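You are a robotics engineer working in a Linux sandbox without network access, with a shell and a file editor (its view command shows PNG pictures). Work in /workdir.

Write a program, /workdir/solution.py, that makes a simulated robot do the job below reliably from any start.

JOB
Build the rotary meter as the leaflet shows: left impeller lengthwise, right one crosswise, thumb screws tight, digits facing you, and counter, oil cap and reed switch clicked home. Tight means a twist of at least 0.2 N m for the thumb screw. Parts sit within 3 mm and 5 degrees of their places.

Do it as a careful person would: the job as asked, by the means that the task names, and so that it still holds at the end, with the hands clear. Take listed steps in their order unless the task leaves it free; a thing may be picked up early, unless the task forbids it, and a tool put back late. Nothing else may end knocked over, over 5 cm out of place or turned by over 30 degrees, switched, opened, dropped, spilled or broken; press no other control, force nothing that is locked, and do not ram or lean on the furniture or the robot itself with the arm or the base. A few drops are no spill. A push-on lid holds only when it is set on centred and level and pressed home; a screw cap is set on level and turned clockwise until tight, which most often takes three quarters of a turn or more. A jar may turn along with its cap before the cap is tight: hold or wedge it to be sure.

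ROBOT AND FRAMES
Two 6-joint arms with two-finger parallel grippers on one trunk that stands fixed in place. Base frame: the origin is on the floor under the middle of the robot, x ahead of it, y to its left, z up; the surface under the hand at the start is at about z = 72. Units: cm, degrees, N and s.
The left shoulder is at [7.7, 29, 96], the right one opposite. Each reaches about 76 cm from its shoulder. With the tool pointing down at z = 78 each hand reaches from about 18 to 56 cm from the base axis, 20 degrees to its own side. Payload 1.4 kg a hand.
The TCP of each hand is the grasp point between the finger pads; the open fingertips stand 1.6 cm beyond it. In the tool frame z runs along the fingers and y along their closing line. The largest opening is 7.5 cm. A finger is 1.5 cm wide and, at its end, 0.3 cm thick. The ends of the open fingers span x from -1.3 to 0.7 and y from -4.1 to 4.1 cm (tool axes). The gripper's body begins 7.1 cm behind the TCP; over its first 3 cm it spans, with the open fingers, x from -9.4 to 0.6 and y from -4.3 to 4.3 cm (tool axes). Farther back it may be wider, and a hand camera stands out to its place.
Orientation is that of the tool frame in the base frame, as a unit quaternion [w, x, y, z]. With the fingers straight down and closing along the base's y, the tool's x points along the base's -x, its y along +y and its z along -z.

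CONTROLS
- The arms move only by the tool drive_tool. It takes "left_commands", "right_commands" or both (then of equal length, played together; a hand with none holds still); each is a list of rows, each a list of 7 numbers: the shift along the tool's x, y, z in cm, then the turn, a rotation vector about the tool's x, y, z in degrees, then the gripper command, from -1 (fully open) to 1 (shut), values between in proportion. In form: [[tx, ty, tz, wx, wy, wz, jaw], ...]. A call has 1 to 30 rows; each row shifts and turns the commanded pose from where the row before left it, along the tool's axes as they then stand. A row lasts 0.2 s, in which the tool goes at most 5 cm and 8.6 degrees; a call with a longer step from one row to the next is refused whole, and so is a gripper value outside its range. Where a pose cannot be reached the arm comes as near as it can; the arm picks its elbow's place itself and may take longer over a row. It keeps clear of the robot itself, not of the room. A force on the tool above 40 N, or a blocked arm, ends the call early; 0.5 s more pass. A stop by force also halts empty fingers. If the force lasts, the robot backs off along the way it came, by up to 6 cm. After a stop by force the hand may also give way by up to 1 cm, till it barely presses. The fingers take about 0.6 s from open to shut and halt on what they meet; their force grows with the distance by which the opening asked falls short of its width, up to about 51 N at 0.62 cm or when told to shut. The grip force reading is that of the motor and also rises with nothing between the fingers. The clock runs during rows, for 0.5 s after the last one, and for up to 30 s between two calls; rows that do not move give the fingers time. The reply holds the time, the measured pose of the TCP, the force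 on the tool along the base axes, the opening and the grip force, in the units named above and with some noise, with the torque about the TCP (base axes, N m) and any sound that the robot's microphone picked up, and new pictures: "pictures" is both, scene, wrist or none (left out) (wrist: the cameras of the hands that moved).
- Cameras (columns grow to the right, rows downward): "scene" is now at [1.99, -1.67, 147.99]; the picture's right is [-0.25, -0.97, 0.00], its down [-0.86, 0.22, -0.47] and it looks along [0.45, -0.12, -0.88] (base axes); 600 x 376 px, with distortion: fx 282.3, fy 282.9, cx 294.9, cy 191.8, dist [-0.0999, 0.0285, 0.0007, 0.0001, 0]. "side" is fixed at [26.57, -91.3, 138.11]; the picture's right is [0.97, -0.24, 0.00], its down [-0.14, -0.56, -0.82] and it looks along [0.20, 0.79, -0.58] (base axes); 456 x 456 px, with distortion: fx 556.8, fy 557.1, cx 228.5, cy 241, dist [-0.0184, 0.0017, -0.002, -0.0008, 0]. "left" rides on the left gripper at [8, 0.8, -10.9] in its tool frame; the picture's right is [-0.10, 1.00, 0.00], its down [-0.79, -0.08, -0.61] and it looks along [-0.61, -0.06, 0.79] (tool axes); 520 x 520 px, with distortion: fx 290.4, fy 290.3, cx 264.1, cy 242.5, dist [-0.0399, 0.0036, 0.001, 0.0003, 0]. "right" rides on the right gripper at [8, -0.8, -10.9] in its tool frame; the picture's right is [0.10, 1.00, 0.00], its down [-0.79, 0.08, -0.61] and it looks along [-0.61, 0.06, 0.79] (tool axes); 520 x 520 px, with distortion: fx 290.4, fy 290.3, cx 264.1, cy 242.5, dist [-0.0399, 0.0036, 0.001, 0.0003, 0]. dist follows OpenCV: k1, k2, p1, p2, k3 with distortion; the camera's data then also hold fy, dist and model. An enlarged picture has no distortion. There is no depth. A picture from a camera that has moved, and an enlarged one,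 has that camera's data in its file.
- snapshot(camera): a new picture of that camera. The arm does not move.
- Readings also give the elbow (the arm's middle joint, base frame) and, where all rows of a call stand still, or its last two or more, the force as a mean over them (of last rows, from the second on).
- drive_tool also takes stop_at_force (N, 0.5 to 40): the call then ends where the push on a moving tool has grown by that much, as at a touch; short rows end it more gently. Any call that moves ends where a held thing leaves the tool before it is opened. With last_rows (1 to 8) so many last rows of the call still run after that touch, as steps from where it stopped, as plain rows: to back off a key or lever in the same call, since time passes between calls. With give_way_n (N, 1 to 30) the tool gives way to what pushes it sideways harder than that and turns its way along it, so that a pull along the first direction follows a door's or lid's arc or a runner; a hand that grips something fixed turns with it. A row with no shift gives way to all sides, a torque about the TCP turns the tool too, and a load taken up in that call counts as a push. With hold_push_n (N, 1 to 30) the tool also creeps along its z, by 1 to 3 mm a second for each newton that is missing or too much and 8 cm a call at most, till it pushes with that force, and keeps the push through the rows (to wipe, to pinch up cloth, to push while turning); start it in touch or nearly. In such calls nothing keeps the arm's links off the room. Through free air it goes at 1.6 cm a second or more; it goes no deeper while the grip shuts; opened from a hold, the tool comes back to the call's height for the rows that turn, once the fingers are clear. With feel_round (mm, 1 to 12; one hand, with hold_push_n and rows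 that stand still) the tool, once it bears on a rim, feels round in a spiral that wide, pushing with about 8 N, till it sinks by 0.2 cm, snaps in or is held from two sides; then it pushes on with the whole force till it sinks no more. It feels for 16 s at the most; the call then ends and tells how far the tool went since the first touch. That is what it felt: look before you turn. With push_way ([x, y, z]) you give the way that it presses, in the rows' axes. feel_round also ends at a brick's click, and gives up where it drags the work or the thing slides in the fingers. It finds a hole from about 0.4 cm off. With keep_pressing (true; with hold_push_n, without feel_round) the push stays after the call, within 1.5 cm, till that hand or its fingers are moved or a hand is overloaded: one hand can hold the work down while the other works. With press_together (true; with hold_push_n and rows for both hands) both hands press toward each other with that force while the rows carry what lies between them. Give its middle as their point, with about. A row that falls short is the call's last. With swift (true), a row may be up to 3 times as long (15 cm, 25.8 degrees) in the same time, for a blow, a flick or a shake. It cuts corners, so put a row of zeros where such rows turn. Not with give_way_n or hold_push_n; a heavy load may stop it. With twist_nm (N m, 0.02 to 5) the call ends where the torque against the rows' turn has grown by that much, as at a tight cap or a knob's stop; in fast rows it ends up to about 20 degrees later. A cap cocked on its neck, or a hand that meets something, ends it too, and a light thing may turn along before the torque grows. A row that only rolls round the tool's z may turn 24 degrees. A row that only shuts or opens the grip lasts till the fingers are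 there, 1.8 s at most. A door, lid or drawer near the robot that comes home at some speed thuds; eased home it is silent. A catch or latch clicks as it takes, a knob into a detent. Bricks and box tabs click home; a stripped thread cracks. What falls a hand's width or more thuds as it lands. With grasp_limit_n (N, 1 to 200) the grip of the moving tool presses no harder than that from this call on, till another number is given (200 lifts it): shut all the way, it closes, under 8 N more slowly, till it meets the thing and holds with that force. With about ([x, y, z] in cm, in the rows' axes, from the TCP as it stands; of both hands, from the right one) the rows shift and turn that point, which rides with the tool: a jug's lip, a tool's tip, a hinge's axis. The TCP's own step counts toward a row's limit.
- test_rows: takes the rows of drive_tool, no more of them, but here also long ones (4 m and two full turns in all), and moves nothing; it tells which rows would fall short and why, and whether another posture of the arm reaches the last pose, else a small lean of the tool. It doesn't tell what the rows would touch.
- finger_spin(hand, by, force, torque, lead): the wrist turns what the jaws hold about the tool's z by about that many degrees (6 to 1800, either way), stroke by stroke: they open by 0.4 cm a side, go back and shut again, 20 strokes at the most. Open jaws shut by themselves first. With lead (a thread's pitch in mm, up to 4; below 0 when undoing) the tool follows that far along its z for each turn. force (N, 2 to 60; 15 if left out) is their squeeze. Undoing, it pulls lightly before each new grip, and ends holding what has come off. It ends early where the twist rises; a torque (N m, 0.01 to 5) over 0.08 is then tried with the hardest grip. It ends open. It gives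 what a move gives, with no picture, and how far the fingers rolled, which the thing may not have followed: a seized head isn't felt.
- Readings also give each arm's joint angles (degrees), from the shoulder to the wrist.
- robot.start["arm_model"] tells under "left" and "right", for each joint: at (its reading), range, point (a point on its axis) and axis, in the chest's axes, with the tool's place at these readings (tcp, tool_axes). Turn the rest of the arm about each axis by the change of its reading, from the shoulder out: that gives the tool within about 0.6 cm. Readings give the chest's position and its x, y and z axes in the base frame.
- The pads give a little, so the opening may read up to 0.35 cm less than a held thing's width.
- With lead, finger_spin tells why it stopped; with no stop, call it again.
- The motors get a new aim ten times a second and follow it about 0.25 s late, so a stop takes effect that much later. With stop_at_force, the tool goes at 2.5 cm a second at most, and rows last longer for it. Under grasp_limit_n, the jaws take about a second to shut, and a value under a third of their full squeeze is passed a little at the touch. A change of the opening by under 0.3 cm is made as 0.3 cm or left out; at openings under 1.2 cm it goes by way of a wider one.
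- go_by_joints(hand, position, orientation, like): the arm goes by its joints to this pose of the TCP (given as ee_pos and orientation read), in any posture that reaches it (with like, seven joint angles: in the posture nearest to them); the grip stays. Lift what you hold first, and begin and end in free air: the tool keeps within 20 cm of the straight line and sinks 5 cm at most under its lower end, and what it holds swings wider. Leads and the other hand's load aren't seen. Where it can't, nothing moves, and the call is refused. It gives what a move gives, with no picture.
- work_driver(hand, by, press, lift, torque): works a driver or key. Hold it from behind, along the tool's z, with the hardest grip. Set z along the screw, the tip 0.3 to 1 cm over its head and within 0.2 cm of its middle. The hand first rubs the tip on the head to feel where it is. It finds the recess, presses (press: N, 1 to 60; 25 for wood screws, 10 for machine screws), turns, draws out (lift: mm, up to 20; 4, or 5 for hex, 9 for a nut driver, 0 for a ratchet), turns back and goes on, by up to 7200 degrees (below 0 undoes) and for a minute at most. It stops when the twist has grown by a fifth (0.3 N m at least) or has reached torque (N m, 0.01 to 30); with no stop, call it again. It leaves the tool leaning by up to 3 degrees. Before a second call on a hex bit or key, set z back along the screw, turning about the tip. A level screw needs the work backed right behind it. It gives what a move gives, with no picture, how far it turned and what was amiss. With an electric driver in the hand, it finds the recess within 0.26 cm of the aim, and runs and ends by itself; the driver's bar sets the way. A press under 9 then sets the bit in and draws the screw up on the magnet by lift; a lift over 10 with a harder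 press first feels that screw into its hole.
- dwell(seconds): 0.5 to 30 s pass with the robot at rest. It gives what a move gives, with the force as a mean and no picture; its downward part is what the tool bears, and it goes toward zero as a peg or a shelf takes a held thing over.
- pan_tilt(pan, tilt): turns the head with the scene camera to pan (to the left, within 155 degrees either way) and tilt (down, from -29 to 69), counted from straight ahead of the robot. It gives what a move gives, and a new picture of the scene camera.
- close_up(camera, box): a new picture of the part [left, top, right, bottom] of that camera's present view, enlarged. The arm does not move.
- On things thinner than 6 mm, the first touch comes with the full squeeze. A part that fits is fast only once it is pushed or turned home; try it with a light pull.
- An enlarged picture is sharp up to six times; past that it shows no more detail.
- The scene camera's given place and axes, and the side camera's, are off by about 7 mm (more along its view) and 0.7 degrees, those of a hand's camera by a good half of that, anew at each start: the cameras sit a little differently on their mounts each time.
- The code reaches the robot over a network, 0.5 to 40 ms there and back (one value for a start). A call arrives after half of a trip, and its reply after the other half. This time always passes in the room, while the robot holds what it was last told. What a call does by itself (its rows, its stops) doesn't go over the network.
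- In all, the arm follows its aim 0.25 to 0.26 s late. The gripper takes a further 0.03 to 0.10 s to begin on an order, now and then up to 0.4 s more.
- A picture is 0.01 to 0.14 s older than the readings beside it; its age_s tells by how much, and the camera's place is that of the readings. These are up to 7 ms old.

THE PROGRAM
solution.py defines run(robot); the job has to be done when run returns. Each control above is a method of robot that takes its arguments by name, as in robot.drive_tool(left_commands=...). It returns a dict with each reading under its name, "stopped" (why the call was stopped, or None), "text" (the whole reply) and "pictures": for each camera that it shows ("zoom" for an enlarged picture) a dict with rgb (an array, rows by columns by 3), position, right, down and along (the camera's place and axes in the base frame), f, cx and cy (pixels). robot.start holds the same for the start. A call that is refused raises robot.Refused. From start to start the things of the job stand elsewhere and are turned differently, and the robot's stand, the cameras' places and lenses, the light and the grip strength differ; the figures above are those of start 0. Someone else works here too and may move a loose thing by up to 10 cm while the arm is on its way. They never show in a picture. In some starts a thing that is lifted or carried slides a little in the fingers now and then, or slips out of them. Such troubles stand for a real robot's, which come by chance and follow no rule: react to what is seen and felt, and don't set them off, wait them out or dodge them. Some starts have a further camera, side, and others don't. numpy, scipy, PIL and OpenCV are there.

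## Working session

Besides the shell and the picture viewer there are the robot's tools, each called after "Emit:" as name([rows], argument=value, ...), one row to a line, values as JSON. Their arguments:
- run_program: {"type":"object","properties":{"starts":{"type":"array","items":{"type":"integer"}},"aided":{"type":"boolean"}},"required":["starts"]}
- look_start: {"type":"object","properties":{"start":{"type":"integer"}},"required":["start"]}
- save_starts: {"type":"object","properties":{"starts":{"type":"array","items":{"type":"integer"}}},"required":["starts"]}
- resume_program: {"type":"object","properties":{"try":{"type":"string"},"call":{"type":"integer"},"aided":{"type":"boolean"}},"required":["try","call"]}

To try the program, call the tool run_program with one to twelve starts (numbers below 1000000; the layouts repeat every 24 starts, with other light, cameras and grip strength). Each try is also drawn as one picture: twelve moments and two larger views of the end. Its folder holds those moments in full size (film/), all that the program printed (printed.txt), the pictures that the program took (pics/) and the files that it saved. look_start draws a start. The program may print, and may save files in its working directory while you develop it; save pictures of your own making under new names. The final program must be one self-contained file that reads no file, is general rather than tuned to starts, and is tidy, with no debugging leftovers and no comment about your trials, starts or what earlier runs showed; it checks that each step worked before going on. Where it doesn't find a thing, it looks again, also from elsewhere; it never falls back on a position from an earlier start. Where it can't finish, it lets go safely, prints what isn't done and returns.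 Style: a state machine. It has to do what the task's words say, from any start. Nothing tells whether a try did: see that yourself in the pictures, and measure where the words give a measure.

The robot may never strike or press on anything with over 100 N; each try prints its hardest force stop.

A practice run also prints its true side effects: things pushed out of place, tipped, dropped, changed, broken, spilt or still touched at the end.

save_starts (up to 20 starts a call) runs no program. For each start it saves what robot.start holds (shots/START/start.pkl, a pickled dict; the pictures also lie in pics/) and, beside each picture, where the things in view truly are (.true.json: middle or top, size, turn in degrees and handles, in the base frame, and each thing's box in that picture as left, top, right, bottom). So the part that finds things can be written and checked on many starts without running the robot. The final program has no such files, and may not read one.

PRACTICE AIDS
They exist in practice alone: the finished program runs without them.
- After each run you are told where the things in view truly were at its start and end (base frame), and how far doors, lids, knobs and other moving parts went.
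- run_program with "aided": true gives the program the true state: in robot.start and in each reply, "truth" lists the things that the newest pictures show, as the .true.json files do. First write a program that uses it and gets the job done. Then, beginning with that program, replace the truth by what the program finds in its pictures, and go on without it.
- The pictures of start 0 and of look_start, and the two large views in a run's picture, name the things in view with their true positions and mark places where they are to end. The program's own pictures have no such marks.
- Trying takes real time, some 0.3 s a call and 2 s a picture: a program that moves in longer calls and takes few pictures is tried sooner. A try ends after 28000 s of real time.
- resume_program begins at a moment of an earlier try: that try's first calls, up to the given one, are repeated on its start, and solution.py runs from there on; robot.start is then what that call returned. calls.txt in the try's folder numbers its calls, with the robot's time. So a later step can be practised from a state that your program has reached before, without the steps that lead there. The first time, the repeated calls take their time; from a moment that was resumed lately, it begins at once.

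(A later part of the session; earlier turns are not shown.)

```bash
cd /workdir && cat src/g_arm.py
```

```text
# ---------------------------------------------------------------------------
# Driving an arm whose soft joints trail their aims by a band of friction
# ---------------------------------------------------------------------------

class Mishap(Exception):
    """A step did not work as it should."""


class Stopped(Mishap):
    """A move ended early."""


def eased(count):
    """Shares of a way, from just after 0 to 1, with a soft start and end."""
    return (1 - np.cos(np.linspace(0, np.pi, int(count) + 2)[1:])) / 2


def between(start, end, shares):
    gap = gap_between(start, end)
    return np.array([pose(start[:3, 3] + share * gap[:3], nudge(share * gap)[:3, :3] @ start[:3, :3])
                     for share in shares])


class Arm:
    """q holds the joints as the motors read them; joints and pose are where they are believed to be."""

    HALF_BAND = np.array([0.5, 1.97, 0.85, 1.11, 1.25, 0.88]) * DEG
    SAG = np.array([0.0, -0.36, -0.15, -0.18, 0.0, 0.0]) * DEG
    LEARNING = np.array([0.3, 0.25, 0.2, 0.6, 0.6, 0.6])
    USUAL_POSTURE = np.array([0, 33, 104, 43, 0, 0]) * DEG
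    USUAL_REACH, BAND_PER_REACH, FLEX = 46.6, 0.016, 0.07
    BACKLASH = np.array([0.06, 0, 0, 0, 0.06, 0.05]) * DEG
    STIFFNESS = np.array([8000, 8000, 8000, 1000, 1000, 1000])       # N cm per radian
    PLAY = np.diag((np.array([0.1, 0.12, 0.15, 0.2, 0.15, 0.2]) * DEG) ** 2)
    ROW_SHIFT, ROW_TURN, MOST_ROWS = 4.9, 8.4 * DEG, 30

    def __init__(self, robot, side, belief):
        self.robot, self.side, self.belief = robot, side, belief
        self.linkage = Linkage(robot.start, side)
        self.reply = robot.start
        self.q = self.aim = self._read_joints()
        self.parking = np.array([-70 * self.linkage.mirror, -18, 110, 70, 0, 0]) * DEG
        self.forward = np.zeros(6, int)     # the way that each joint went last
        self.learned = np.zeros((2, 6))     # what each joint lags beyond the usual, backward and forward
        self.jaw = -1.0
        self.held = None
        self.adrift = True                  # the commanded pose may differ from the aim
        self.heard_click = False
        self.offsets, self.play = np.zeros(6), np.zeros(6)
        ways = np.linalg.inv(self.linkage.jacobian(self.USUAL_POSTURE))
        self.offset_slot = belief.add(ways @ doubt(0.4, 3) @ ways.T + 9 * self.PLAY, self.offsets.__iadd__)
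        self.play_slot = belief.add(self.PLAY, self.play.__iadd__)
        mount = inverse(self.linkage.tool(self.q)) @ stated_camera(robot.start["pictures"][side])
        self.camera = Camera(robot, side, belief, mount, doubt((0.35, 0.35, 0.45), 0.4), self)
        self.fingers = Thing(belief, Kind("fingers", fingers_shape(WIDEST)))
        self.fingers.put(np.eye(4), doubt(0.01, 0.05), self)

    def reading(self, name):
        return self.reply[f"{self.side}_{name}"]

    def _read_joints(self):
        """The joint readings, refined by the finer reading of the tool's position."""
        q = self.linkage.from_reading(self.reading("joint angles"))
        rows = self.linkage.jacobian(q)[:3]
        miss = self.reading("ee_pos") - self.linkage.tool(q)[:3, 3]
        return q + rows.T @ np.linalg.solve(rows @ rows.T + 400 * np.eye(3), miss)

    @property
    def width(self):
        return self.reading("width")

    @property
    def joints(self):
        slack = self.FLEX * (self.aim - self.q - self.SAG) + self.BACKLASH * (2 * self.forward - 1)
        return self.q + self.offsets + self.play - slack

    @property
    def pose(self):
        return self.linkage.tool(self.joints)

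    def jacobian(self):
        rows = np.zeros((6, len(self.belief.covariance)))
        rows[:, self.offset_slot] = rows[:, self.play_slot] = self.linkage.jacobian(
            self.joints, inverse(self.pose)[:3, 3])
        return rows

    def margin(self, tools):
        """How far the joints can turn, from some tool poses, till they end or the hand meets the robot."""
        q, hand = self.linkage.joints(tools), Hand(WIDEST, self.linkage.mirror)
        read = self.linkage.tool(q - self.offsets)
        deck = length(np.maximum(apply(read, np.vstack([hand.tips, hand.corners]))[..., ::2] - DECK_EDGE, 0))
        room = np.minimum(deck.min(1) - 2, length(apply(read, hand.camera[:3, 3]) - self.linkage.base) - 10)
        return np.min([self.linkage.margin(q), self.linkage.margin(q - self.offsets) + 2 * DEG, room / 10], 0)

    def _half_band(self, q):
        reach = length(self.linkage.frames(q)[4][:2, 3] - self.linkage.base[:2])
        return self.HALF_BAND * [1, 1 + self.BAND_PER_REACH * (reach - self.USUAL_REACH), 1, 1, 1, 1]

    def _strain(self, q, point, forces):
        """By how much the aims must lead the joints for a point of the tool to exert a force."""
        return forces @ self.linkage.jacobian(q, point)[:3] / self.STIFFNESS

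    def _sag(self, q):
        return self.SAG + self._strain(q, PINCH, UP * (self.held.kind.weight if self.held else 0))

    def note(self, reply):
        self.reply, before = reply, self.q
        self.q = self._read_joints()
        kept = np.exp(-np.sqrt(max(abs(self.q - before).max() - 0.1 * DEG, 0) / (40 * DEG)))
        self.belief.reset(self.play_slot, self.PLAY, kept)
        self.play *= kept
        self.learned *= np.sqrt(kept)
        self.fingers.shape = fingers_shape(self.width)
        self.heard_click |= bool(re.search("heard:.*(snap|click)", reply["text"]))

    def send(self, aims, **options):
        """Commands a row of joint aims."""
        aims = np.clip(aims, self.linkage.LOW - self.linkage.BEYOND, self.linkage.HIGH + self.linkage.BEYOND)
        places = [self.linkage.tool(self.aim)]
        for goal in self.linkage.tool(aims):
            gap = gap_between(places[-1], goal)
            parts = 1 + int(max(length(gap[:3]) / self.ROW_SHIFT, length(gap[3:]) / self.ROW_TURN))
            places.extend(between(places[-1], goal, np.arange(1, parts + 1) / parts))
        steps = [step_of(inverse(a) @ b) for a, b in zip(places, places[1:])]
        rows = [np.r_[step[:3], step[3:] / DEG, self.jaw].tolist() for step in steps]
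        for first in range(0, len(rows), self.MOST_ROWS):
            commands = {f"{self.side}_commands": rows[first:first + self.MOST_ROWS]}
            self.note(self.robot.drive_tool(**commands, **options))
            if self.reply["stopped"] or "out of reach" in self.reply["text"]:
                self.aim, self.adrift = self.q, True
                raise Stopped(f"the {self.side} arm was stopped: {self.reply['stopped'] or 'out of reach'}")
        self.aim = aims[-1]

    def anchor(self):
        """Makes sure of the commanded pose; where that is refused, a little farther out and up."""
        for away in (0, 2, 5):
            tool = shift(away, 0, away) @ self.linkage.tool(self.q + self._sag(self.q))
            aim = np.clip(self.linkage.joints(tool), self.linkage.LOW, self.linkage.HIGH)
            tool = self.linkage.tool(aim)
            quaternion = np.roll(Rotation.from_matrix(tool[:3, :3]).as_quat(), 1).tolist()
            with contextlib.suppress(self.robot.Refused):
                self.note(self.robot.go_by_joints(hand=self.side, position=tool[:3, 3].tolist(), orientation=quaternion,
                                                  like=list(self.reading("joint angles"))))
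                self.aim, self.adrift = aim, False
                return

    def follow(self, path, rest=2, free=True, **options):
        """Takes the joints along a path, each led by its lag.

        In free air the lags are then learned anew and taken off, so that no joint creeps on.
        """
        if self.adrift:
            self.anchor()
        start, reached, aim, aims = self.q, self.joints, self.aim, []
        joints, asked = np.arange(6), np.zeros(6, bool)
        for goal in path:
            moves = abs(goal - reached) > 0.06 * DEG
            self.forward = np.where(moves, goal > reached, self.forward)
            way, sag = 2 * self.forward - 1, self._sag(goal)
            lag = sag + way * self._half_band(goal) + self.learned[self.forward, joints]
            aim = np.where(moves, goal - self.offsets - self.play + lag + way * self.BACKLASH, aim)
            reached, asked = np.where(moves, goal, reached), asked | moves
            aims.append(aim)
        meant = np.where(asked, aim - lag, start)
        self.send(aims + [aim] * rest + [meant + sag] * free, **options)
        if free and rest:
            gains = self.LEARNING * asked * np.where(abs(meant - start) < 8 * DEG, 1, 0.3)
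            self.learned[self.forward, joints] += gains * np.clip(meant - self.q, -0.6 * DEG, 0.6 * DEG)
            self.learned = np.clip(self.learned, -0.7 * DEG, 0.7 * DEG)

    def ease(self, *goals, pace=0.9, **options):
        """Makes a short move through some joint positions, at so many degrees a row."""
        stops = [self.joints, *goals]
        self.follow([a + share * (b - a) for a, b in zip(stops, stops[1:])
                     for share in eased(1 + abs(b - a).max() / (pace * DEG))], **options)

    def press(self, force, point, shake=0.0):
        """Pushes down with a point of the tool, with so many newtons; shake pushes round sideways too."""
        angles = np.linspace(0, 4 * np.pi, 16)
        shares = np.r_[0.2, 0.4, 0.6, 0.8, np.ones(len(angles) * bool(shake) + 3)]
        forces = -force * np.outer(shares, UP)
        if shake:
            forces[4:-3, :2] = shake * np.c_[np.cos(angles), np.sin(angles)]
        strain, band = self._strain(self.joints, point, forces), self._half_band(self.q)
        self.send(self.q + self._sag(self.q) + strain + band * np.tanh(strain / (0.5 * band)))

    def relax(self):
        slack = self.q + self._sag(self.q)
        self.send(np.linspace(self.aim, slack, 3 + int(abs(slack - self.aim).max() / (1.5 * DEG)))[1:])

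    def open_to(self, width):
        """Sets the opening that the next rows will ask for."""
        self.jaw = float(1 - 2 * np.clip(width / WIDEST, 0, 1))

    def work_fingers(self, width, **options):
        self.open_to(width)
        self.send([self.q + self._sag(self.q)] * 5, **options)


class Descent:
    """Short moves of a point of the tool along the plumb line over its goal.

    Swing and elbow break loose with a jerk. They are set once, and the rest is left to the shoulder and
    the wrist. goal is a function that gives the tool's pose at the goal, as it is believed at the time.
    For empty fingers of which one overhangs the other, the line leans with them.
    """

    def __init__(self, arm, goal, point, roll=False):
        self.arm, self.goal, self.point = arm, goal, point
        self.fine = [1, 3, 4, 5] if roll else [1, 3, 4]
        across = goal()[:3, 1] * (not arm.held)
        self.way = (UP - across[2] * across) / (1 - across[2] ** 2)

    def _miss(self, q, height=0.0):
        return gap_between(self.arm.linkage.tool(q) @ pose(self.point),
                           pose(height * self.way) @ self.goal() @ pose(self.point))

    def _solve(self, q, height, used):
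        q = np.array(q)
        weights = np.r_[1, 1, 1, np.multiply((1, 1, 2), 5 in used)]
        for _ in range(4):
            rows = weights[:, None] * self.arm.linkage.jacobian(q, self.point)[:, used]
            q[used] += np.linalg.lstsq(rows, weights * self._miss(q, height), rcond=None)[0]
        return q

    @property
    def height(self):
        return -self._miss(self.arm.joints)[2]

    def ideal(self, height, level=0.0):
        """Joints at a height, with swing and elbow as they should be at a level."""
        return self._solve(self.arm.linkage.joints(pose(level * self.way) @ self.goal()), height, self.fine)

    def plumb(self, height):
        """Joints at a height, with swing and elbow as they are."""
        return self._solve(self.arm.joints, height, self.fine)

    def dipped(self, height):
        """Joints at a height that is reached by the shoulder alone."""
        return self._solve(self.arm.joints, height, [1])

    def square(self, height, level, degrees):
        """Sets swing and elbow, at a height, so that the tool will be turned right at a level."""
        for _ in range(3):
            miss = self._miss(self.plumb(level))[3:] / DEG
            if length(miss[:2]) < degrees and abs(miss[2]) < 4 * degrees:
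                break
            self.arm.ease(self.ideal(height, level))

    def line_up(self, level, above, look, tolerance, *via):
        """Goes so far above a level that the shoulder alone will take the point down onto the line there."""
        start = self._solve(self.plumb(level), level + above, [1])
        self.arm.ease(*via, start)
        if not 0.2 * above < self.height - level < above + 0.5:
            self.arm.ease(start)
        for count in range(3):
            look()
            if not self.trim(level, tolerance * (1 + 0.3 * count), 5 - count):
                break

    def trim(self, level, tolerance, tries):
        """Corrects the lining up by the wrist. Tells whether that was needed."""
        for count in range(tries):
            wanted, now = self.plumb(level), self.arm.joints
            if length(self._miss(self.dipped(level), level)[:3]) < tolerance and abs(wanted[5] - now[5]) < 0.6 * DEG:
                return count > 0
            wanted[1] = now[1]
            self.arm.follow([wanted])
        return True
```

```bash
cd /workdir && cat src/h_plan.py
```

```text
# ---------------------------------------------------------------------------
# Planning: which hand takes a part how, and by what way it goes
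# ---------------------------------------------------------------------------

DOWN = pose(rotation=np.diag([-1.0, 1.0, -1.0]))
YAWS = np.arange(0, 360, 10)
LEAST_ROOM, AMPLE_ROOM = 0.2, 1.2       # between an open finger and the part


class Grasps:
    """All ways to hold a kind of part: one row for each grip and pitch, one column for each yaw.

    spare tells by how much fingers that come from the side may stay back, and still reach past the part's axis.
    """

    def __init__(self, kind):
        rows = [self._row(kind, grip, pitch * DEG) for grip in kind.grips for pitch in grip.pitches]
        self.frames, self.widths, self.spare, self.costs = map(np.array, zip(*rows))
        self.period = len(YAWS) // kind.folds if kind.folds else 1

    @staticmethod
    def _row(kind, grip, pitch):
        frames = turn("z", YAWS * DEG) @ grip.frame @ turn("y", -pitch) @ DOWN @ pose(-PINCH)
        skin = apply(inverse(frames), kind.shape.skin[::3])
        fingers, rest = Hand(grip.width).distances(skin)
        room = np.where(abs(skin[..., 1]) > grip.width / 2 + 0.1, fingers, 1).min(1)
        fits = (room > 0.12) & (rest.min(1) > 1.2) & np.isin(YAWS, grip.yaws or YAWS)
        spare = 0.6 + (0.55 * abs(np.cos(pitch)) - 0.22) / abs(np.sin(pitch)) if abs(pitch) > 44 * DEG else 0.01
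        return frames, grip.width, spare, np.where(fits, grip.cost + 30 * np.maximum(0.3 - room, 0), np.inf)


@functools.cache
def grasps_of(kind):
    return Grasps(kind)


def off_the_table(tools, hand):
    """Tool poses, drawn back along their z as far as it takes for the fingertips to clear the table."""
    sunk = np.maximum(TABLE + 0.03 - apply(tools, hand.tips)[..., 2].min(-1), 0)
    raised = np.array(tools)
    raised[..., :3, 3] += tools[..., :3, 2] * (sunk / np.minimum(tools[..., 2, 2], -0.1))[..., None]
    return raised


def tightness(room, scale):
    """The cost of having only so much room."""
    return np.where(room > 0.02, (scale / np.maximum(room, 0.02)) ** 2, np.inf)


class Clutter:
    """What stands on the table, as points of its skin; shunned are tool poses at which something has failed."""

    CELL, CORNER, CELLS = 0.5, np.array([-40.0, -100.0]), (300, 400)

    def __init__(self, points, shunned=()):
        self.points, self.shunned = points, shunned
        heights = np.full(self.CELLS, TABLE, np.float32)
        heights[:int((DECK_FRONT + 1 - self.CORNER[0]) / self.CELL)] = DECK_TOP + 1
        np.maximum.at(heights, self._cells(points), points[:, 2])
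        self.tops = cv2.morphologyEx(heights, cv2.MORPH_CLOSE, np.ones((5, 5), np.uint8))
        self.heights = cv2.dilate(heights, cv2.getStructuringElement(cv2.MORPH_ELLIPSE, (11, 11)))

    def including(self, points):
        return Clutter(np.vstack([self.points, points]), self.shunned)

    def _cells(self, points):
        cells = np.clip((points[..., :2] - self.CORNER) / self.CELL, 0, np.subtract(self.CELLS, 1)).astype(int)
        return cells[..., 0], cells[..., 1]

    def height_near(self, points):
        return self.heights[self._cells(points)]

    def covers(self, points):
        return self.tops[self._cells(points)] > np.maximum(points[..., 2], TABLE + 0.3)

    def blockage(self, eyes, targets):
        """For about how many cm each line of sight runs through things."""
        return self.covers(np.linspace(targets, eyes, 50)[4:]).mean(0) * length(eyes - targets)

    def clearances(self, tools, hand):
        """For each tool pose and the way down to it, the room round the fingers and round the rest of the hand."""
        away = self.points - tools[:, :3, 3].mean(0)
        near = self.points[length(away[:, :2]) < 19]
        rooms = np.full(len(tools), 9.0), apply(tools, hand.corners)[..., 2].min(1) - TABLE
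        for rise in (0.0, 2.5):
            distances = hand.distances(apply(inverse(tools), near - rise * UP).astype(np.float32))
            rooms = [np.minimum(room, gaps.min(1, initial=9)) for room, gaps in zip(rooms, distances)]
            near = near[near[:, 2] > tools[:, 2, 3].min()]
        return rooms

    def room(self, points, above=0.2):
        """How far, seen from above, points lie from all that rises higher than so much over the table."""
        return KDTree(self.points[self.points[:, 2] > TABLE + above, :2]).query(points[..., :2])[0]

    def opening(self, tool, width):
        """How wide to open the fingers round a part: as wide as the things next to it allow."""
        room = self.clearances(tool[None], Hand(width + 2 * LEAST_ROOM))[0][0]
        most = AMPLE_ROOM if abs(tool[2, 1]) < 0.1 else 1.5 * LEAST_ROOM
        return min(width + 2 * np.clip(LEAST_ROOM + 0.6 * room, LEAST_ROOM, most), WIDEST)

    def route(self, arm, goal, clearance=2.0):
        """Joints from where the arm is to the goal's, raised over whatever lies between."""
        linkage = arm.linkage
        tools = linkage.tool(np.linspace(arm.joints, goal, 60))
        hands = [Hand(width, linkage.mirror) for width in (arm.width, WIDEST * (1 - arm.jaw) / 2)]
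        points = np.vstack([part for hand in hands for part in (hand.tips, hand.corners)])
        if arm.held:
            points = np.vstack([points, apply(arm.held.frame, arm.held.shape.skin[::5])])
        swept = apply(tools, points)
        level = tools[:, 2, 3] + np.maximum((self.height_near(swept) + clearance - swept[..., 2]).max(1), 0)
        level = maximum_filter1d(level, 15)
        raised = tools.copy()
        raised[:, 2, 3] = np.minimum(np.maximum.accumulate(level), np.maximum.accumulate(level[::-1])[::-1])
        return timed(linkage, linkage.joints(np.array([tools[0], *raised, tools[-1]])), 14 if arm.held else 19)


def timed(linkage, path, speed):
    """Rows along a path of joints, with a soft start and end; speed is in cm/s."""
    tools = linkage.tool(path)
    gaps = np.array([gap_between(a, b) for a, b in zip(tools, tools[1:])])
    run = np.r_[0, np.cumsum(np.maximum(length(gaps[:, :3]), 25 * length(gaps[:, 3:])))]
    steps = np.convolve(np.ones(1 + int(run[-1] / (0.2 * speed))), (1, 3, 3, 2, 0.7))
    marks = np.cumsum(steps) / steps.sum() * run[-1]
    return np.array([np.interp(marks, run, angles) for angles in path.T]).T


class Access:
    """The cost of each grasp, by each arm, of a part at a frame, to which the hand goes down from rise above.

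    The room that a row of grasps has among the clutter is counted in only when that row is checked.
    """

    def __init__(self, arms, clutter, kind, frame, rise):
        self.arms, self.clutter, self.grasps, self.rise = arms, clutter, grasps_of(kind), rise
        self.tools = frame @ self.grasps.frames
        self.costs = np.full((len(arms), *self.grasps.costs.shape), np.inf)
        self.checked = set()
        usable = np.isfinite(self.grasps.costs) & (self.tools[..., 2, 2] < -0.2)
        tools = self.tools[usable]
        pitch, lean = -np.arcsin(tools[:, 2, :2].T) / DEG
        awkward = self.grasps.costs[usable] / 2 + ((pitch - 8) / 50) ** 2 + (lean / 25) ** 2
        for tool in clutter.shunned:
            awkward += 1.5 * np.exp(-(((tools - tool) * (3, 3, 3, 0.3)) ** 2).sum((1, 2)))
        for arm, costs in zip(arms, self.costs):
            margin = np.minimum(arm.margin(tools), arm.margin(shift(z=rise) @ tools))
            cramped = np.where(margin > 0, 1.5 * np.exp(-abs(margin) / (10 * DEG)), np.inf)
            stretched = (np.maximum(60 - arm.linkage.joints(tools)[:, 2] / DEG, 0) / 14) ** 2
            costs[usable] = awkward + cramped + stretched

    def check(self, side, row):
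        """Tells whether the row was still to be checked."""
        costs = self.costs[side, row]
        usable = np.isfinite(costs)
        if (side, row) in self.checked or not usable.any():
            return False
        self.checked.add((side, row))
        hand = Hand(self.grasps.widths[row] + 2 * LEAST_ROOM, self.arms[side].linkage.mirror)
        tools = off_the_table(self.tools[row, usable], hand)
        drawn_back = length((tools - self.tools[row, usable])[:, :3, 3]) / self.grasps.spare[row]
        tips = apply(tools, hand.tips)[..., 2].min(1) - TABLE
        fingers, rest = self.clutter.clearances(tools, hand)
        looking = shift(z=max(self.rise - 2.3, 0.2)) @ tools
        hidden = self.clutter.blockage(apply(looking, hand.camera[:3, 3]), apply(looking, PINCH))
        costs[usable] += (np.where(drawn_back < 1, 3 * drawn_back ** 2, np.inf) + np.clip(2 * hidden - 1, 0, 6)
                          + tightness(tips + 0.05, 0.08) + tightness(fingers, 0.25) + tightness(rest, 0.9))
        return True

    def least(self):
        while self.check(*np.unravel_index(self.costs.argmin(), self.costs.shape)[:2]):
            pass
        return self.costs.min()


@dataclass
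class Plan:
    """A hand takes a part with the tool at grasp in the part's frame, and sets it at a place, turned by spin."""

    cost: float
    arm: Arm
    part: Thing
    grasp: np.ndarray
    width: float
    place: Place
    spin: np.ndarray
    sweep: np.ndarray = None    # or it shoves the part there, with the tool at these poses in the part's frame


def cheapest(plans):
    return min(plans, key=lambda plan: plan.cost)


def plan_strokes(arms, clutter, meter, screw, place):
    """The hold at which each stroke on a screw begins, and the angle that the hand can turn from there."""
    access = Access(arms, clutter, screw.kind, meter @ place.frame, 2.5)
    columns = range(3, 13)
    while True:
        totals = np.array([sum(np.roll(access.costs, k, 2) for k in range(count + 1)) / (count + 1) + 30 / count
                           for count in columns])
        widest, side, row, first = np.unravel_index(totals.argmin(), totals.shape)
        if not access.check(side, row):
            break
    spin = turn("z", yaw_of(inverse(meter) @ screw.pose))
    grasp = inverse(spin) @ access.grasps.frames[row, first]
    plan = Plan(totals.min(), arms[side], screw, grasp, access.grasps.widths[row], place, spin)
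    return plan, YAWS[columns[widest]] * DEG


class Planner:
    """Finds the cheapest way to bring a part to a place: at once, or by first moving it to where it is handier."""

    DETOUR, SHOVE = 3.0, 2.0

    def __init__(self, arms, clutter, meter, part):
        self.arms, self.clutter, self.meter, self.part = arms, clutter, meter, part
        self.grasps = grasps_of(part.kind)
        self.taking = Access(arms, clutter, part.kind, part.pose, 2.5)

    def plan(self, place):
        setting = self._access(place)
        best = self._best(self.taking, setting, place)
        if best.cost > self.DETOUR + self.taking.least() + setting.least() + 0.7:
            best = cheapest([best, *self._detours(setting, place)])
        trouble = self.taking.least() if np.isfinite(best.cost) else np.inf
        shoves = self._shoves() if trouble > self.SHOVE + 1 else ()
        return cheapest([shove for shove in shoves if shove.cost < trouble] or [best])

    def _shoves(self):
        """Ways to swing the part round with the closed fingers. Their cost counts in that of taking it then."""
        for lever, way in itertools.product(self.part.kind.levers, (-1, 1)):
            end, pivot = apply(self.part.pose, (lever.end, lever.pivot))
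            if max(end[2], pivot[2]) < TABLE + 1.5:
                start = end - way * (lever.half_width + 1.6) * unit(np.cross(UP, end - pivot))
                swings = pose(pivot) @ turn("z", way * np.arange(0, 121, 15) * DEG) @ pose(-pivot)
                yield from self._swings(swings @ self.part.pose, apply(swings, np.r_[start[:2], TABLE + 1.0]))

    def _swings(self, frames, spots):
        """The fingers begin a step short of the part, so they go a step farther than it does."""
        kind, clutter = self.part.kind, self.clutter
        skins = apply(frames, kind.shape.skin)
        taking = [min(Access(self.arms, clutter, kind, frame, 2.5).least(), 20) for frame in frames]
        pushing = [Access(self.arms, clutter.including(skin), SPOT, pose(spot), 2.5) for skin, spot in zip(skins, spots)]
        for end in range(2, len(frames) - 1):
            while True:
                total = np.mean([access.costs for access in pushing[:end + 2]], 0)
                side, row, column = np.unravel_index(total.argmin(), total.shape)
                if not any([access.check(side, row) for access in pushing[:end + 2]]):
                    break
            cost = self.SHOVE + total.min() / 2 + np.mean(taking[end - 1:end + 2])
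            cost += 40 * clutter.covers(skins[:end + 1]).mean(1).max()
            sweep = inverse(self.part.pose) @ [access.tools[row, column] for access in pushing[:end + 2]]
            place = Place("mat", kind, inverse(self.meter) @ frames[end])
            yield Plan(cost, self.arms[side], self.part, sweep[0], 0.0, place, np.eye(4), sweep)

    def _detours(self, setting, place):
        """Ways by a spare place, until one is found that can hardly be bettered."""
        least = self.DETOUR + self.taking.least() + setting.least()
        best = np.inf
        for count, spare in enumerate(self._spare_places()):
            if best <= least + 1 + 0.05 * count:
                return
            resting = self._access(spare)
            detour = self._best(self.taking, resting, spare)
            detour.cost += self.DETOUR + self._best(resting, setting, place).cost
            best = min(best, detour.cost)
            yield detour

    def _access(self, place):
        frame = shift(z=place.drop) @ self.meter @ place.frame
        return Access(self.arms, self.clutter, place.kind, frame, place.entry + 1.5)

    def _best(self, taking, setting, place):
        """Grasps that differ by a turn after which the part looks the same are one and the same hold."""
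        period = self.grasps.period
        ends = [end.costs.reshape(*end.costs.shape[:2], -1, period) for end in (taking, setting)]
        while True:
            total = ends[0].min(2) + ends[1].min(2)
            side, row, phase = np.unravel_index(total.argmin(), total.shape)
            if not (taking.check(side, row) or setting.check(side, row)):
                break
        first, last = (costs[side, row, :, phase].argmin() * period + phase for costs in ends)
        return Plan(total.min(), self.arms[side], self.part, self.grasps.frames[row, first], self.grasps.widths[row],
                    place, turn("z", (YAWS[last] - YAWS[first]) * DEG))

    def _spare_places(self):
        """Empty holes of the rack, then free spots of the mat that both hands reach well."""
        kind, room = self.part.kind, self.clutter.room
        for hole in kind.holes:
            if room(apply(self.meter, hole), RACK_TOP + 0.5) > length(kind.shape.corners[:, :2]).max() + 0.5:
                yield Place("rack", kind, shift(*hole), ((RACK_TOP - hole[2], 0),))
        spots = np.array(list(itertools.product(range(-28, 29, 2), range(-18, 13, 2), (0,))))
        points = apply(self.meter, spots)
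        awkward = np.max([abs(length((points - arm.linkage.base)[:, :2]) - 40) for arm in self.arms], 0)
        awkward += 5 * np.maximum(kind.shape.radius + 3 - room(points), 0)
        rest = kind.rests[bool(kind.holes)]
        for _ in range(5):
            spot = spots[awkward.argmin()]
            awkward[length(spots - spot) < 7] = np.inf
            for frame in turn("z", np.arange(0, 360, 30 if rest.lying or kind.folds else 360) * DEG) @ rest.frame:
                frame = pose(spot - apply(frame, kind.shape.middle) * (1, 1, 0)) @ frame
                if room(apply(self.meter @ frame, kind.shape.skin)).min() > 1.2:
                    yield Place("mat", kind, frame, leeway=0.6, push=0)
```

```bash
cd /workdir && cat src/j_transfer.py
```

```text
# ---------------------------------------------------------------------------
# One hand at work on one part
# ---------------------------------------------------------------------------

class Handling:
    """Gets the fingers round a part and off it again, and sees whether it sits at its place."""

    def __init__(self, scene, plan):
        self.scene, self.plan = scene, plan
        self.arm, self.part, self.place = plan.arm, plan.part, plan.place
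        self.opening = WIDEST

    @property
    def holding(self):
        return abs(self.arm.width - self.plan.width) < 0.45 and self.arm.width > 0.15

    @property
    def seat(self):
        return self.scene.pose_of(self.place) @ self.plan.spin

    def goal(self):
        """Where the tool is bound for."""
        return self._tool_at_part()

    def _tool_at_part(self):
        return off_the_table(self.part.pose @ self.plan.grasp, Hand(self.opening))

    def _descent(self, goal, point):
        exact = self.part.kind.folds or abs(self.plan.grasp[2, 2]) < 0.8
        return Descent(self.arm, goal, point, roll=bool(exact))

    def _overhang(self, tool):
        """By how much the part rises over the fingertips."""
        return self.part.corners[:, 2].max() - apply(tool, Hand(self.opening).tips)[:, 2].min()

    def _look_at_part(self, margin=0.8, slack=0.25):
        turned = self.part.pose[:3, :3]
        return self.scene.look_at(self.arm, self.part, margin, doubt((slack, slack, 0.05), (1, 1, 13 * slack), turned))

    def _insist_on_part(self):
        if not self._look_at_part():
            raise Mishap(f"the {self.part.kind.name} is no longer where it was")

    def _look_at_place(self):
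        if self.place in LEAFLET_STEPS and not self.scene.look_at_meter(self.arm.camera):
            raise Mishap("the hand's camera does not see the meter")
        if self.place.name == "rack":
            self.scene.look_at(self.arm, self.scene.rack)

    def approach(self):
        """Hovers over the part. Tells whether it shows there."""
        arm, part = self.arm, self.part
        self.scene.make_way_for(arm)
        arm.anchor()
        self.opening = self.scene.clutter(part).opening(part.pose @ self.plan.grasp, self.plan.width)
        arm.open_to(self.plan.width + 2 * AMPLE_ROOM)
        descent = self._descent(self._tool_at_part, PINCH)
        self.scene.travel(arm, descent.ideal(self._overhang(self._tool_at_part()) + 2.2))
        return self._look_at_part(1.8, 0.6)

    def surround(self):
        """Lowers the open fingers to both sides of the part; with little room, they line up over its top first."""
        descent, top = self._descent(self._tool_at_part, PINCH), self._overhang(self._tool_at_part())
        room, via = (self.opening - self.plan.width) / 2, []
        self.arm.open_to(self.opening)
        descent.square(top + 1.7, 0, 1.5)
        if room < 0.9 * AMPLE_ROOM:
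            descent.line_up(top, 0.7, self._insist_on_part, 0.07 + 0.25 * room)
            via = [descent.dipped(top - 0.2)]
        above = min(0.5, 0.1 + room) / (1 + 3 * length(descent.way[:2]))
        descent.line_up(0, above, self._insist_on_part, 0.1, *(via or [descent.plumb(top + 0.3)]))
        for _ in range(3):
            if descent.height > 0.13:
                self.arm.ease(descent.dipped(0))
        if descent.height > 0.35:
            raise Mishap(f"the fingers do not get down to the {self.part.kind.name}")

    def rise(self, height, point=PINCH, pace=0.9):
        start = self.arm.pose
        self.arm.ease(self._descent(lambda: start, point).plumb(height), pace=pace)

    def withdraw(self):
        self.rise(max(self._overhang(self.arm.pose), 0) + 1.2)

    def gap_to_seat(self):
        """Looks for the part at its place, and at the gates over it. Gives its shift and turn from there."""
        scene, part = self.scene, self.part
        self._look_at_place()
        for height in (0, *(height for height, _ in self.place.gates[::-1])):
            frame = shift(z=height) @ inverse(scene.meter.pose) @ self.seat
            part.put(frame, doubt((0.06, 0.06, 0.15), (1.5, 1.5, 3)), scene.meter)
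            if scene.look_at(self.arm, part, 1.2, doubt((0.15, 0.15, 0.6), (3, 3, 6))):
                return gap_between(self.seat, part.pose)
        return None

    def is_seated(self, gap):
        turned = abs(gap[5]) if self.part.kind.folds else 0
        high = 0.25 if self.place.drop or self.place.thread else 0.38
        return length(gap[:2]) < 0.27 and gap[2] < high and length(gap[3:5]) < 4.5 * DEG and turned < 4 * DEG


class Shove(Handling):
    """Swings a long part round on the table, with the closed fingers."""

    def sweep(self):
        arm, descent = self.arm, self._descent(self._tool_at_part, PINCH)
        self.opening = 0.0
        arm.work_fingers(self.opening)
        descent.line_up(0, 0.3, self._look_at_part, 0.25, descent.plumb(2))
        path = arm.linkage.joints(self.part.pose @ self.plan.sweep)
        self.part.frame, self.part.found = self.place.frame, False
        arm.follow(timed(arm.linkage, np.vstack([arm.joints, path]), 3), free=False)
        arm.ease((arm.joints + path[-2]) / 2)
        self.rise(3.5)


def likeliest_spot(sight, misses):
    """Where to try next for a gate that was not at some spots. Pictures tell least along the line of sight."""
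    def catches(spot):
        return np.exp(-(length(spots - spot) / 0.14) ** 4)

    spots = np.mgrid[-0.5:0.5:21j, -0.5:0.5:21j].reshape(2, -1).T
    spread = 0.1 ** 2 * np.eye(2) + 0.2 ** 2 * np.outer(sight, sight)
    odds = (1 + (spots @ np.linalg.inv(spread) * spots).sum(1)) ** -2.0
    for miss in misses:
        odds *= 1 - 0.9 * catches(miss)
    return spots[(catches(spots[:, None]) @ odds).argmax()]


class Transfer(Handling):
    """Takes a part and sets it at a place."""

    TRIES_AT_A_GATE = 8

    def __init__(self, scene, plan):
        super().__init__(scene, plan)
        self.hop = (0, 0)
        self.origin = None      # the tool's pose where it took the part
        self.lifts = 0

    def goal(self):
        return self._tool_at_place() if self.arm.held else self._tool_at_part()

    def _tool_at_place(self):
        return shift(*self.hop) @ self.seat @ inverse(self.part.frame)

    def _setting(self, level=0.0):
        return self._descent(self._tool_at_place, apply(self.part.frame, level * UP))

    def _slip(self, size):
        """By how much the part may shift and turn about the point where it is pinched."""
        change = adjoint(inverse(self.part.frame) @ pose(PINCH))
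        return size ** 2 * change @ doubt((0.06, 0.06, 0.06), (1.5, 2, 2)) @ change.T

    def _look_at_held(self):
        looks = (self.scene.look_at(self.arm, self.part, 0.25 * size, self._slip(size)) for size in (3, 8))
        if not self.holding or not any(looks):
            raise Mishap(f"the {self.part.kind.name} is not in the fingers as it was")

    def _look_at_both(self):
        self._look_at_held()
        self._look_at_place()

    def grip(self):
        arm, part = self.arm, self.part
        arm.work_fingers(0)
        if not self.holding:
            raise Mishap(f"the fingers missed the {part.kind.name}")
        part.hand_to(arm)
        part.built, arm.held, self.origin = None, part, arm.pose
        part.frame[1, 3] -= apply(part.frame @ self.plan.grasp, PINCH)[1]
        part.loosen(self._slip(1))

    def lift(self):
        self.lifts += 1
        self.rise(2.5, self.part.frame[:3, 3], 0.6)
        self._look_at_held()

    def carry(self):
        place = self.place
        self.hop = (0, 0)
        self.scene.travel(self.arm, self._setting().ideal(place.clear + 2, place.entry / 2))
        self.part.loosen(self._slip(0.3))
        self._look_at_both()

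    def insert(self):
        place = self.place
        self._setting().square(place.clear + 1.6, 0.6 * place.entry, 1.0)
        for height, level in place.gates:
            self._thread(height, level)
        self.hop = (0, 0)
        if not place.clicks:
            self._sink()
        if place.play:
            self._centre()

    def _sink(self):
        place, arm, descent = self.place, self.arm, self._setting()
        for _ in range(3):
            if descent.height > place.drop + 0.15:
                arm.ease(descent.plumb(place.drop or -0.2), pace=0.45, free=False)
            if place.push and descent.height > place.drop + min(place.leeway, 0.6):
                arm.press(place.push, descent.point, 2)
            if descent.height < place.drop + place.leeway:
                return
        raise Mishap(f"the {place.kind.name} sticks {descent.height:.1f} cm above its place")

    def _centre(self):
        """Eases a piece up again, till it has been set down in the middle of its play."""
        descent = self._setting()
        tolerance = 0.3 if self.place.clicks else 0.09
        for count in range(3):
            self._look_at_both()
            gap, level = gap_between(self.seat, self.part.pose), descent.height
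            if max(length(gap[:2]) / tolerance, abs(gap[5]) / (1.2 * DEG)) < 1.2 + 0.4 * count:
                return
            descent.line_up(level + 0.05, 0.3, self._look_at_both, tolerance)
            self.arm.ease(descent.dipped(level - 0.2), pace=0.45, free=False)

    def _thread(self, height, level):
        """Gets a level of the part through the gate at a height. Past the first gate it can't be swung aside."""
        place, arm = self.place, self.arm
        descent, misses = self._setting(level), []
        while len(misses) < self.TRIES_AT_A_GATE:
            self.hop = likeliest_spot(unit(apply(self.part.pose, level * UP) - arm.camera.pose[:3, 3])[:2], misses)
            if height == place.entry:
                descent.line_up(height, 0.7, self._look_at_both, 0.07)
            else:
                arm.ease(descent.plumb(height + 0.5), pace=0.6)
                self._look_at_both()
                descent.trim(descent.height, 0.08, 3)
            arm.heard_click = False
            first = descent.dipped(height - 0.4) if height == place.entry else descent.plumb(height)
            arm.ease(first, descent.plumb(height - 0.85), free=False)
            if descent.height > height - 0.3:
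                arm.press(min(place.push, 3), descent.point, 0 if place.kind is SCREW else 2)
            if descent.height < height - 0.3:
                return
            misses.append(apply(self.part.pose - self.seat, level * UP)[:2])
            arm.ease(descent.plumb(height + 1.0))
        raise Mishap(f"the {place.kind.name} does not go in")

    def press_home(self):
        place, arm, descent = self.place, self.arm, self._setting()
        if place.clicks:
            for force in itertools.takewhile(lambda _: not arm.heard_click, (10, 15, 22, 30)):
                arm.press(force, descent.point)
        elif place.push and not place.drop and descent.height > 0.08:
            arm.press(place.push, descent.point)
        arm.relax()
        if place.clicks and not arm.heard_click:
            raise Mishap(f"the {place.kind.name} does not click home")

    def disown(self):
        self.part.hand_to(self.scene.meter)
        self.arm.held = None

    def release(self):
        self.opening = max(self.scene.clutter().opening(self.arm.pose, self.plan.width), 1.5)
        self.disown()
        self.arm.work_fingers(self.opening)
        self.withdraw()

    def put_back(self):
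        descent = self._descent(lambda: self.origin, PINCH)
        self.scene.travel(self.arm, descent.ideal(3))
        self.arm.ease(descent.plumb(0), pace=0.45, free=False)
        self.release()

    def tamp(self):
        """Presses a ring down its shaft, with a fingertip on each side of the shaft."""
        part, arm = self.part, self.arm
        tips = Hand(0).tips.mean(0)
        tool = pose(2 * part.shape.middle, self.plan.grasp[:3, :3]) @ pose(-tips)
        descent = self._descent(lambda: part.pose @ tool, tips)
        descent.line_up(0.3, 0.5, self._insist_on_part, 0.1)
        arm.work_fingers(1.3)
        arm.ease(descent.plumb(-0.4), pace=0.45, free=False)
        arm.press(7, tips, 1)
        arm.work_fingers(self.opening)
        self.withdraw()


class Tightening(Handling):
    """Turns a thumb screw down, stroke by stroke. The grip is limited, so that the fingers slip before it strips."""

    PITCH, GRIP, TIGHT = 0.1, 38, 0.3       # cm, N, N m

    def __init__(self, scene, plan, sweep):
        super().__init__(scene, plan)
        self.sweep = sweep

    def _stroke(self, height, end, **options):
        """Turns the hand about the screw, up to a clockwise angle from where the strokes begin."""
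        arm = self.arm
        start = -yaw_of(inverse(self.seat) @ arm.pose @ inverse(self.plan.grasp))
        tools = shift(z=height) @ self.seat @ turn("z", -np.linspace(start, end, 20)[1:]) @ self.plan.grasp
        path = timed(arm.linkage, np.vstack([arm.joints, arm.linkage.joints(tools)]), 17)
        arm.follow([arm.joints] * 2 + list(path), rest=1, free=False, **options)

    def _turn(self, height):
        """One stroke clockwise. Gives the twist that is read at its end."""
        self.arm.open_to(0)
        try:
            self._stroke(height, self.sweep, grasp_limit_n=self.GRIP, twist_nm=self.TIGHT)
        except Stopped:
            if not re.search("twist|torque", self.arm.reply["stopped"] or ""):
                raise
            return np.inf
        if not self.holding:
            raise Mishap("the fingers have slipped off the thumb screw")
        return self.arm.reading("wrist_torque")[2]

    def turn_down(self):
        """Tells whether the twist has risen in two strokes running, or in three where that comes early."""
        sinks = self.PITCH * self.sweep / (2 * np.pi)
        height = np.clip(gap_between(self.seat, self.part.pose)[2], 0, self.place.thread)
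        easy, hard = [0.1], 0
        for _ in range(int((height + 0.5) / sinks)):
            twist = self._turn(height)
            hard = hard + 1 if twist > np.median(easy) + 0.8 * self.TIGHT else 0
            if hard == 2 + (height > 0.15):
                return True
            if hard:
                self.arm.work_fingers(self.plan.width + 1.6)
            else:
                easy.append(twist)
                height = max(height - sinks, 0)
                self.arm.open_to(self.plan.width + 1.6)
            self._stroke(height, 0)
        return False

    def release(self):
        self.arm.work_fingers(self.opening, grasp_limit_n=UNLIMITED_GRIP)
        self.withdraw()
```

```bash
cd /workdir && cat src/k_job.py src/b_kin.py
```

```text
# ---------------------------------------------------------------------------
# The job, as a state machine
# ---------------------------------------------------------------------------

State = enum.Enum("State", "FIND_METER SURVEY CALIBRATE CHOOSE SEARCH APPROACH SHOVE GRASP LIFT CARRY INSERT PRESS "
                           "TIGHTEN RELEASE CHECK TAMP RECOVER PUT_BACK GIVE_UP FINISH DONE")


class Job:
    """Each state is a method of the same name, which returns the next state."""

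    MOST_SETBACKS = 8       # for each step of the leaflet

    def __init__(self, robot):
        self.robot, self.scene = robot, Scene(robot)
        self.steps = list(LEAFLET_STEPS)
        self.setbacks = 0
        self.work = None

    def run(self, state=State.FIND_METER):
        after_mishap = {State.GIVE_UP: State.FINISH, State.FINISH: State.DONE}
        while state is not State.DONE:
            try:
                state = getattr(self, state.name.lower())()
            except (Mishap, self.robot.Refused) as mishap:
                state = after_mishap.get(state) or self._set_back(mishap, State.RECOVER)
        if self.steps:
            print("Not done:", ", ".join(place.name for place in self.steps))

    def _set_back(self, reason, state, weight=1.0):
        print(f"Setback: {reason}")
        self.setbacks += weight
        return state if self.setbacks < self.MOST_SETBACKS else State.GIVE_UP

    def find_meter(self):
        for arm in self.scene.arms:
            self.scene.park(arm)
        return State.SURVEY if self.scene.find_meter() else State.GIVE_UP

    def survey(self):
        self.scene.survey()
        return State.CALIBRATE

    def calibrate(self):
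        for arm in self.scene.arms:
            self.scene.calibrate(arm)
        return State.CHOOSE

    def choose(self):
        scene, place, meter = self.scene, self.steps[0], self.scene.meter.pose
        parts = [part for part in scene.things() if part.kind is place.kind and (place.thread or not part.built)]
        parts = [part for part in parts if length((part.frame - place.frame)[:2, 3]) < 1] or parts
        self.work = None
        if not parts:
            return State.SEARCH
        if place.thread:
            work = Tightening(scene, *plan_strokes(scene.arms, scene.clutter(parts[0]), meter, parts[0], place))
        else:
            for part in parts:
                if part.doubtful:
                    scene.look_again(part)
            plan = cheapest([Planner(scene.arms, scene.clutter(part), meter, part).plan(place) for part in parts])
            work = Transfer(scene, plan) if plan.sweep is None else Shove(scene, plan)
        if not np.isfinite(work.plan.cost):
            return self._set_back(f"no hand gets at the {place.kind.name}", State.SURVEY, 4)
        self.work = work
        return State.APPROACH

    def search(self):
        kind = self.steps[0].kind
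        self.work = None
        if self.scene.seek(kind):
            return State.CHOOSE
        return self._set_back(f"a {kind.name} is not to be seen", State.CHOOSE, 4)

    def approach(self):
        part = self.work.part
        before = part.pose
        if not self.work.approach():
            if part.built:
                raise Mishap(f"the {part.kind.name} does not show")
            self.scene.forget(part)
            return self._set_back(f"the {part.kind.name} is not where it was seen", State.SEARCH)
        gap = gap_between(before, part.pose)
        if length(gap[:3]) > 0.8 or length(gap[3:6 if part.kind.folds else 5]) > 8 * DEG:
            return self._set_back(f"the {part.kind.name} lies a little differently", State.CHOOSE, 0.3)
        return State.SHOVE if isinstance(self.work, Shove) else State.GRASP

    def shove(self):
        self.work.sweep()
        return self._set_back(f"the {self.work.part.kind.name} had to be turned round first", State.SEARCH, 0.5)

    def grasp(self):
        self.work.surround()
        if self.work.place.thread:
            return State.TIGHTEN
        self.work.grip()
        return State.LIFT

    def lift(self):
        self.work.lift()
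        return State.CARRY

    def carry(self):
        self.work.carry()
        return State.INSERT

    def insert(self):
        self.work.insert()
        return State.PRESS

    def press(self):
        self.work.press_home()
        return State.RELEASE

    def tighten(self):
        if not self.work.turn_down():
            raise Mishap("the thumb screw does not get tight")
        return State.RELEASE

    def release(self):
        self.work.release()
        return State.CHECK

    def check(self):
        work, place, part = self.work, self.work.place, self.work.part
        gap = work.gap_to_seat()
        if gap is None:
            part.found = bool(part.built)
            return self._set_back(f"the {part.kind.name} is not where it was let go", State.SEARCH)
        if place is not self.steps[0]:
            return self._set_back(f"the {part.kind.name} has to be taken anew", State.CHOOSE, 0.5)
        if not work.is_seated(gap):
            tamps = part.kind is BEARING and length(gap[:2]) < 0.3 and gap[2] < 1.3 and self.setbacks % 3 < 2
            return self._set_back(f"the {place.name} does not sit right", State.TAMP if tamps else State.CHOOSE)
        part.built = place
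        self.steps.pop(0)
        self.setbacks = 0
        self.scene.shunned.clear()
        return State.CHOOSE if self.steps else State.FINISH

    def tamp(self):
        self.work.tamp()
        return State.CHECK

    def recover(self):
        scene, work = self.scene, self.work
        if not work:
            return State.CALIBRATE if scene.meter.found else State.FIND_METER
        scene.shunned += [work.arm.pose, work.goal()]
        if not work.arm.held:
            work.arm.work_fingers(work.opening, grasp_limit_n=UNLIMITED_GRIP)
            work.withdraw()
            return State.CHOOSE
        if work.holding:
            return State.LIFT if work.lifts < 2 else State.PUT_BACK
        work.disown()
        if length((work.part.pose - work.seat)[:2, 3]) > 1.5:
            return State.SURVEY
        work.arm.work_fingers(work.opening)
        work.withdraw()
        return State.CHECK

    def put_back(self):
        self.work.put_back()
        return State.CHOOSE

    def give_up(self):
        if self.work and self.work.arm.held:
            self.work.rise(2.5)
            self.work.put_back()
        elif self.work:
            self.work.arm.work_fingers(self.work.opening)
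        return State.FINISH

    def finish(self):
        for arm in self.scene.arms:
            self.scene.park(arm)
        return State.DONE


def run(robot):
    Job(robot).run()
# ---------------------------------------------------------------------------
# Kinematics of one arm
# ---------------------------------------------------------------------------

class Linkage:
    """Joints: swing, shoulder, elbow, wrist pitch, wrist yaw, roll; alike for both arms."""

    SHOULDER, UPPER, FORE, FORE_SIDE, WRIST, HAND, CRANK = 2.0, 26.4, 24.5, 6.0, 7.39, 16.64, 4.4
    TOOL = pose((HAND, 0, -CRANK), [[0, 0, 1], [0, 1, 0], [-1, 0, 0]])
    LOW = np.array([-140, -80, 24, -84, -82, -113]) * DEG
    HIGH = np.array([140, 110, 165, 84, 82, 113]) * DEG
    BEYOND = np.array([5, 5, 6, 3.5, 5, 4.5]) * DEG     # so far the aims may lie outside that working range

    def __init__(self, start, side):
        chest = pose(start["chest position"], np.array(start["chest axes"]).T)
        points = apply(chest, start["arm_model"][side]["point"])
        self.base = np.r_[points[0, :2], points[1, 2]]
        self.mirror = 1 if side == "right" else -1

    def from_reading(self, angles):
        swing, shoulder, _, elbow, pitch, yaw, roll = angles
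        return np.array([self.mirror * swing, shoulder, elbow, pitch,
                         self.mirror * (90 - yaw), self.mirror * roll]) * DEG

    def frames(self, q):
        """The frame after each joint, and that of the tool."""
        q = np.moveaxis(np.asarray(q), -1, 0)
        links = (pose(self.base) @ turn("z", q[0]),
                 shift(self.SHOULDER) @ turn("y", q[1]),
                 shift(z=self.UPPER) @ turn("y", q[2] - np.pi / 2),
                 shift(self.FORE, 0, self.FORE_SIDE) @ turn("y", q[3]),
                 shift(self.WRIST) @ turn("z", q[4]),
                 turn("x", q[5]),
                 self.TOOL)
        return list(itertools.accumulate(links, np.matmul))

    def tool(self, q):
        return self.frames(q)[-1]

    def jacobian(self, q, point=(0, 0, 0)):
        """Shift of a point of the tool and turn of the tool per radian of each joint."""
        frames = self.frames(q)
        axes = np.array([frame[:3, k] for frame, k in zip(frames, (2, 1, 1, 1, 2, 0))])
        levers = apply(frames[-1], point) - np.array([frame[:3, 3] for frame in frames[:6]])
        return np.vstack([np.cross(axes, levers).T, axes.T])

    def joints(self, tool):
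        """Joint angles for one or many tool poses; what is too far is met in height only."""
        hand = tool @ inverse(self.TOOL)
        wrist = hand[..., :3, 3] - self.base
        swing = np.arctan2(wrist[..., 1], wrist[..., 0])
        local = turn("z", -swing) @ hand
        yaw = np.arcsin(np.clip(local[..., 1, 0], -1, 1))
        dip = np.arctan2(-local[..., 2, 0], local[..., 0, 0])
        roll = np.arctan2(-local[..., 1, 2], local[..., 1, 1])
        out = np.hypot(wrist[..., 0], wrist[..., 1]) - self.SHOULDER - self.WRIST * np.cos(dip)
        up = wrist[..., 2] + self.WRIST * np.sin(dip)
        fore = np.hypot(self.FORE, self.FORE_SIDE)
        least_bend = self.LOW[2] - 1e-4 - np.arctan2(self.FORE_SIDE, self.FORE)
        longest = self.UPPER ** 2 + fore ** 2 + 2 * self.UPPER * fore * np.cos(least_bend)
        out = np.minimum(out, np.sqrt(np.maximum(longest - up ** 2, 0)))
        bend = np.arccos(np.clip((out ** 2 + up ** 2 - self.UPPER ** 2 - fore ** 2)
                                 / (2 * self.UPPER * fore), -1, 1))
        shoulder = np.arctan2(out, up) - np.arctan2(fore * np.sin(bend), self.UPPER + fore * np.cos(bend))
        elbow = bend + np.arctan2(self.FORE_SIDE, self.FORE)
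        return np.stack([swing, shoulder, elbow, dip + np.pi / 2 - shoulder - elbow, yaw, roll], -1)

    def margin(self, q):
        """How far the joints are from the nearest end of their working range."""
        return np.minimum(q - self.LOW, self.HIGH - q).min(-1)
```

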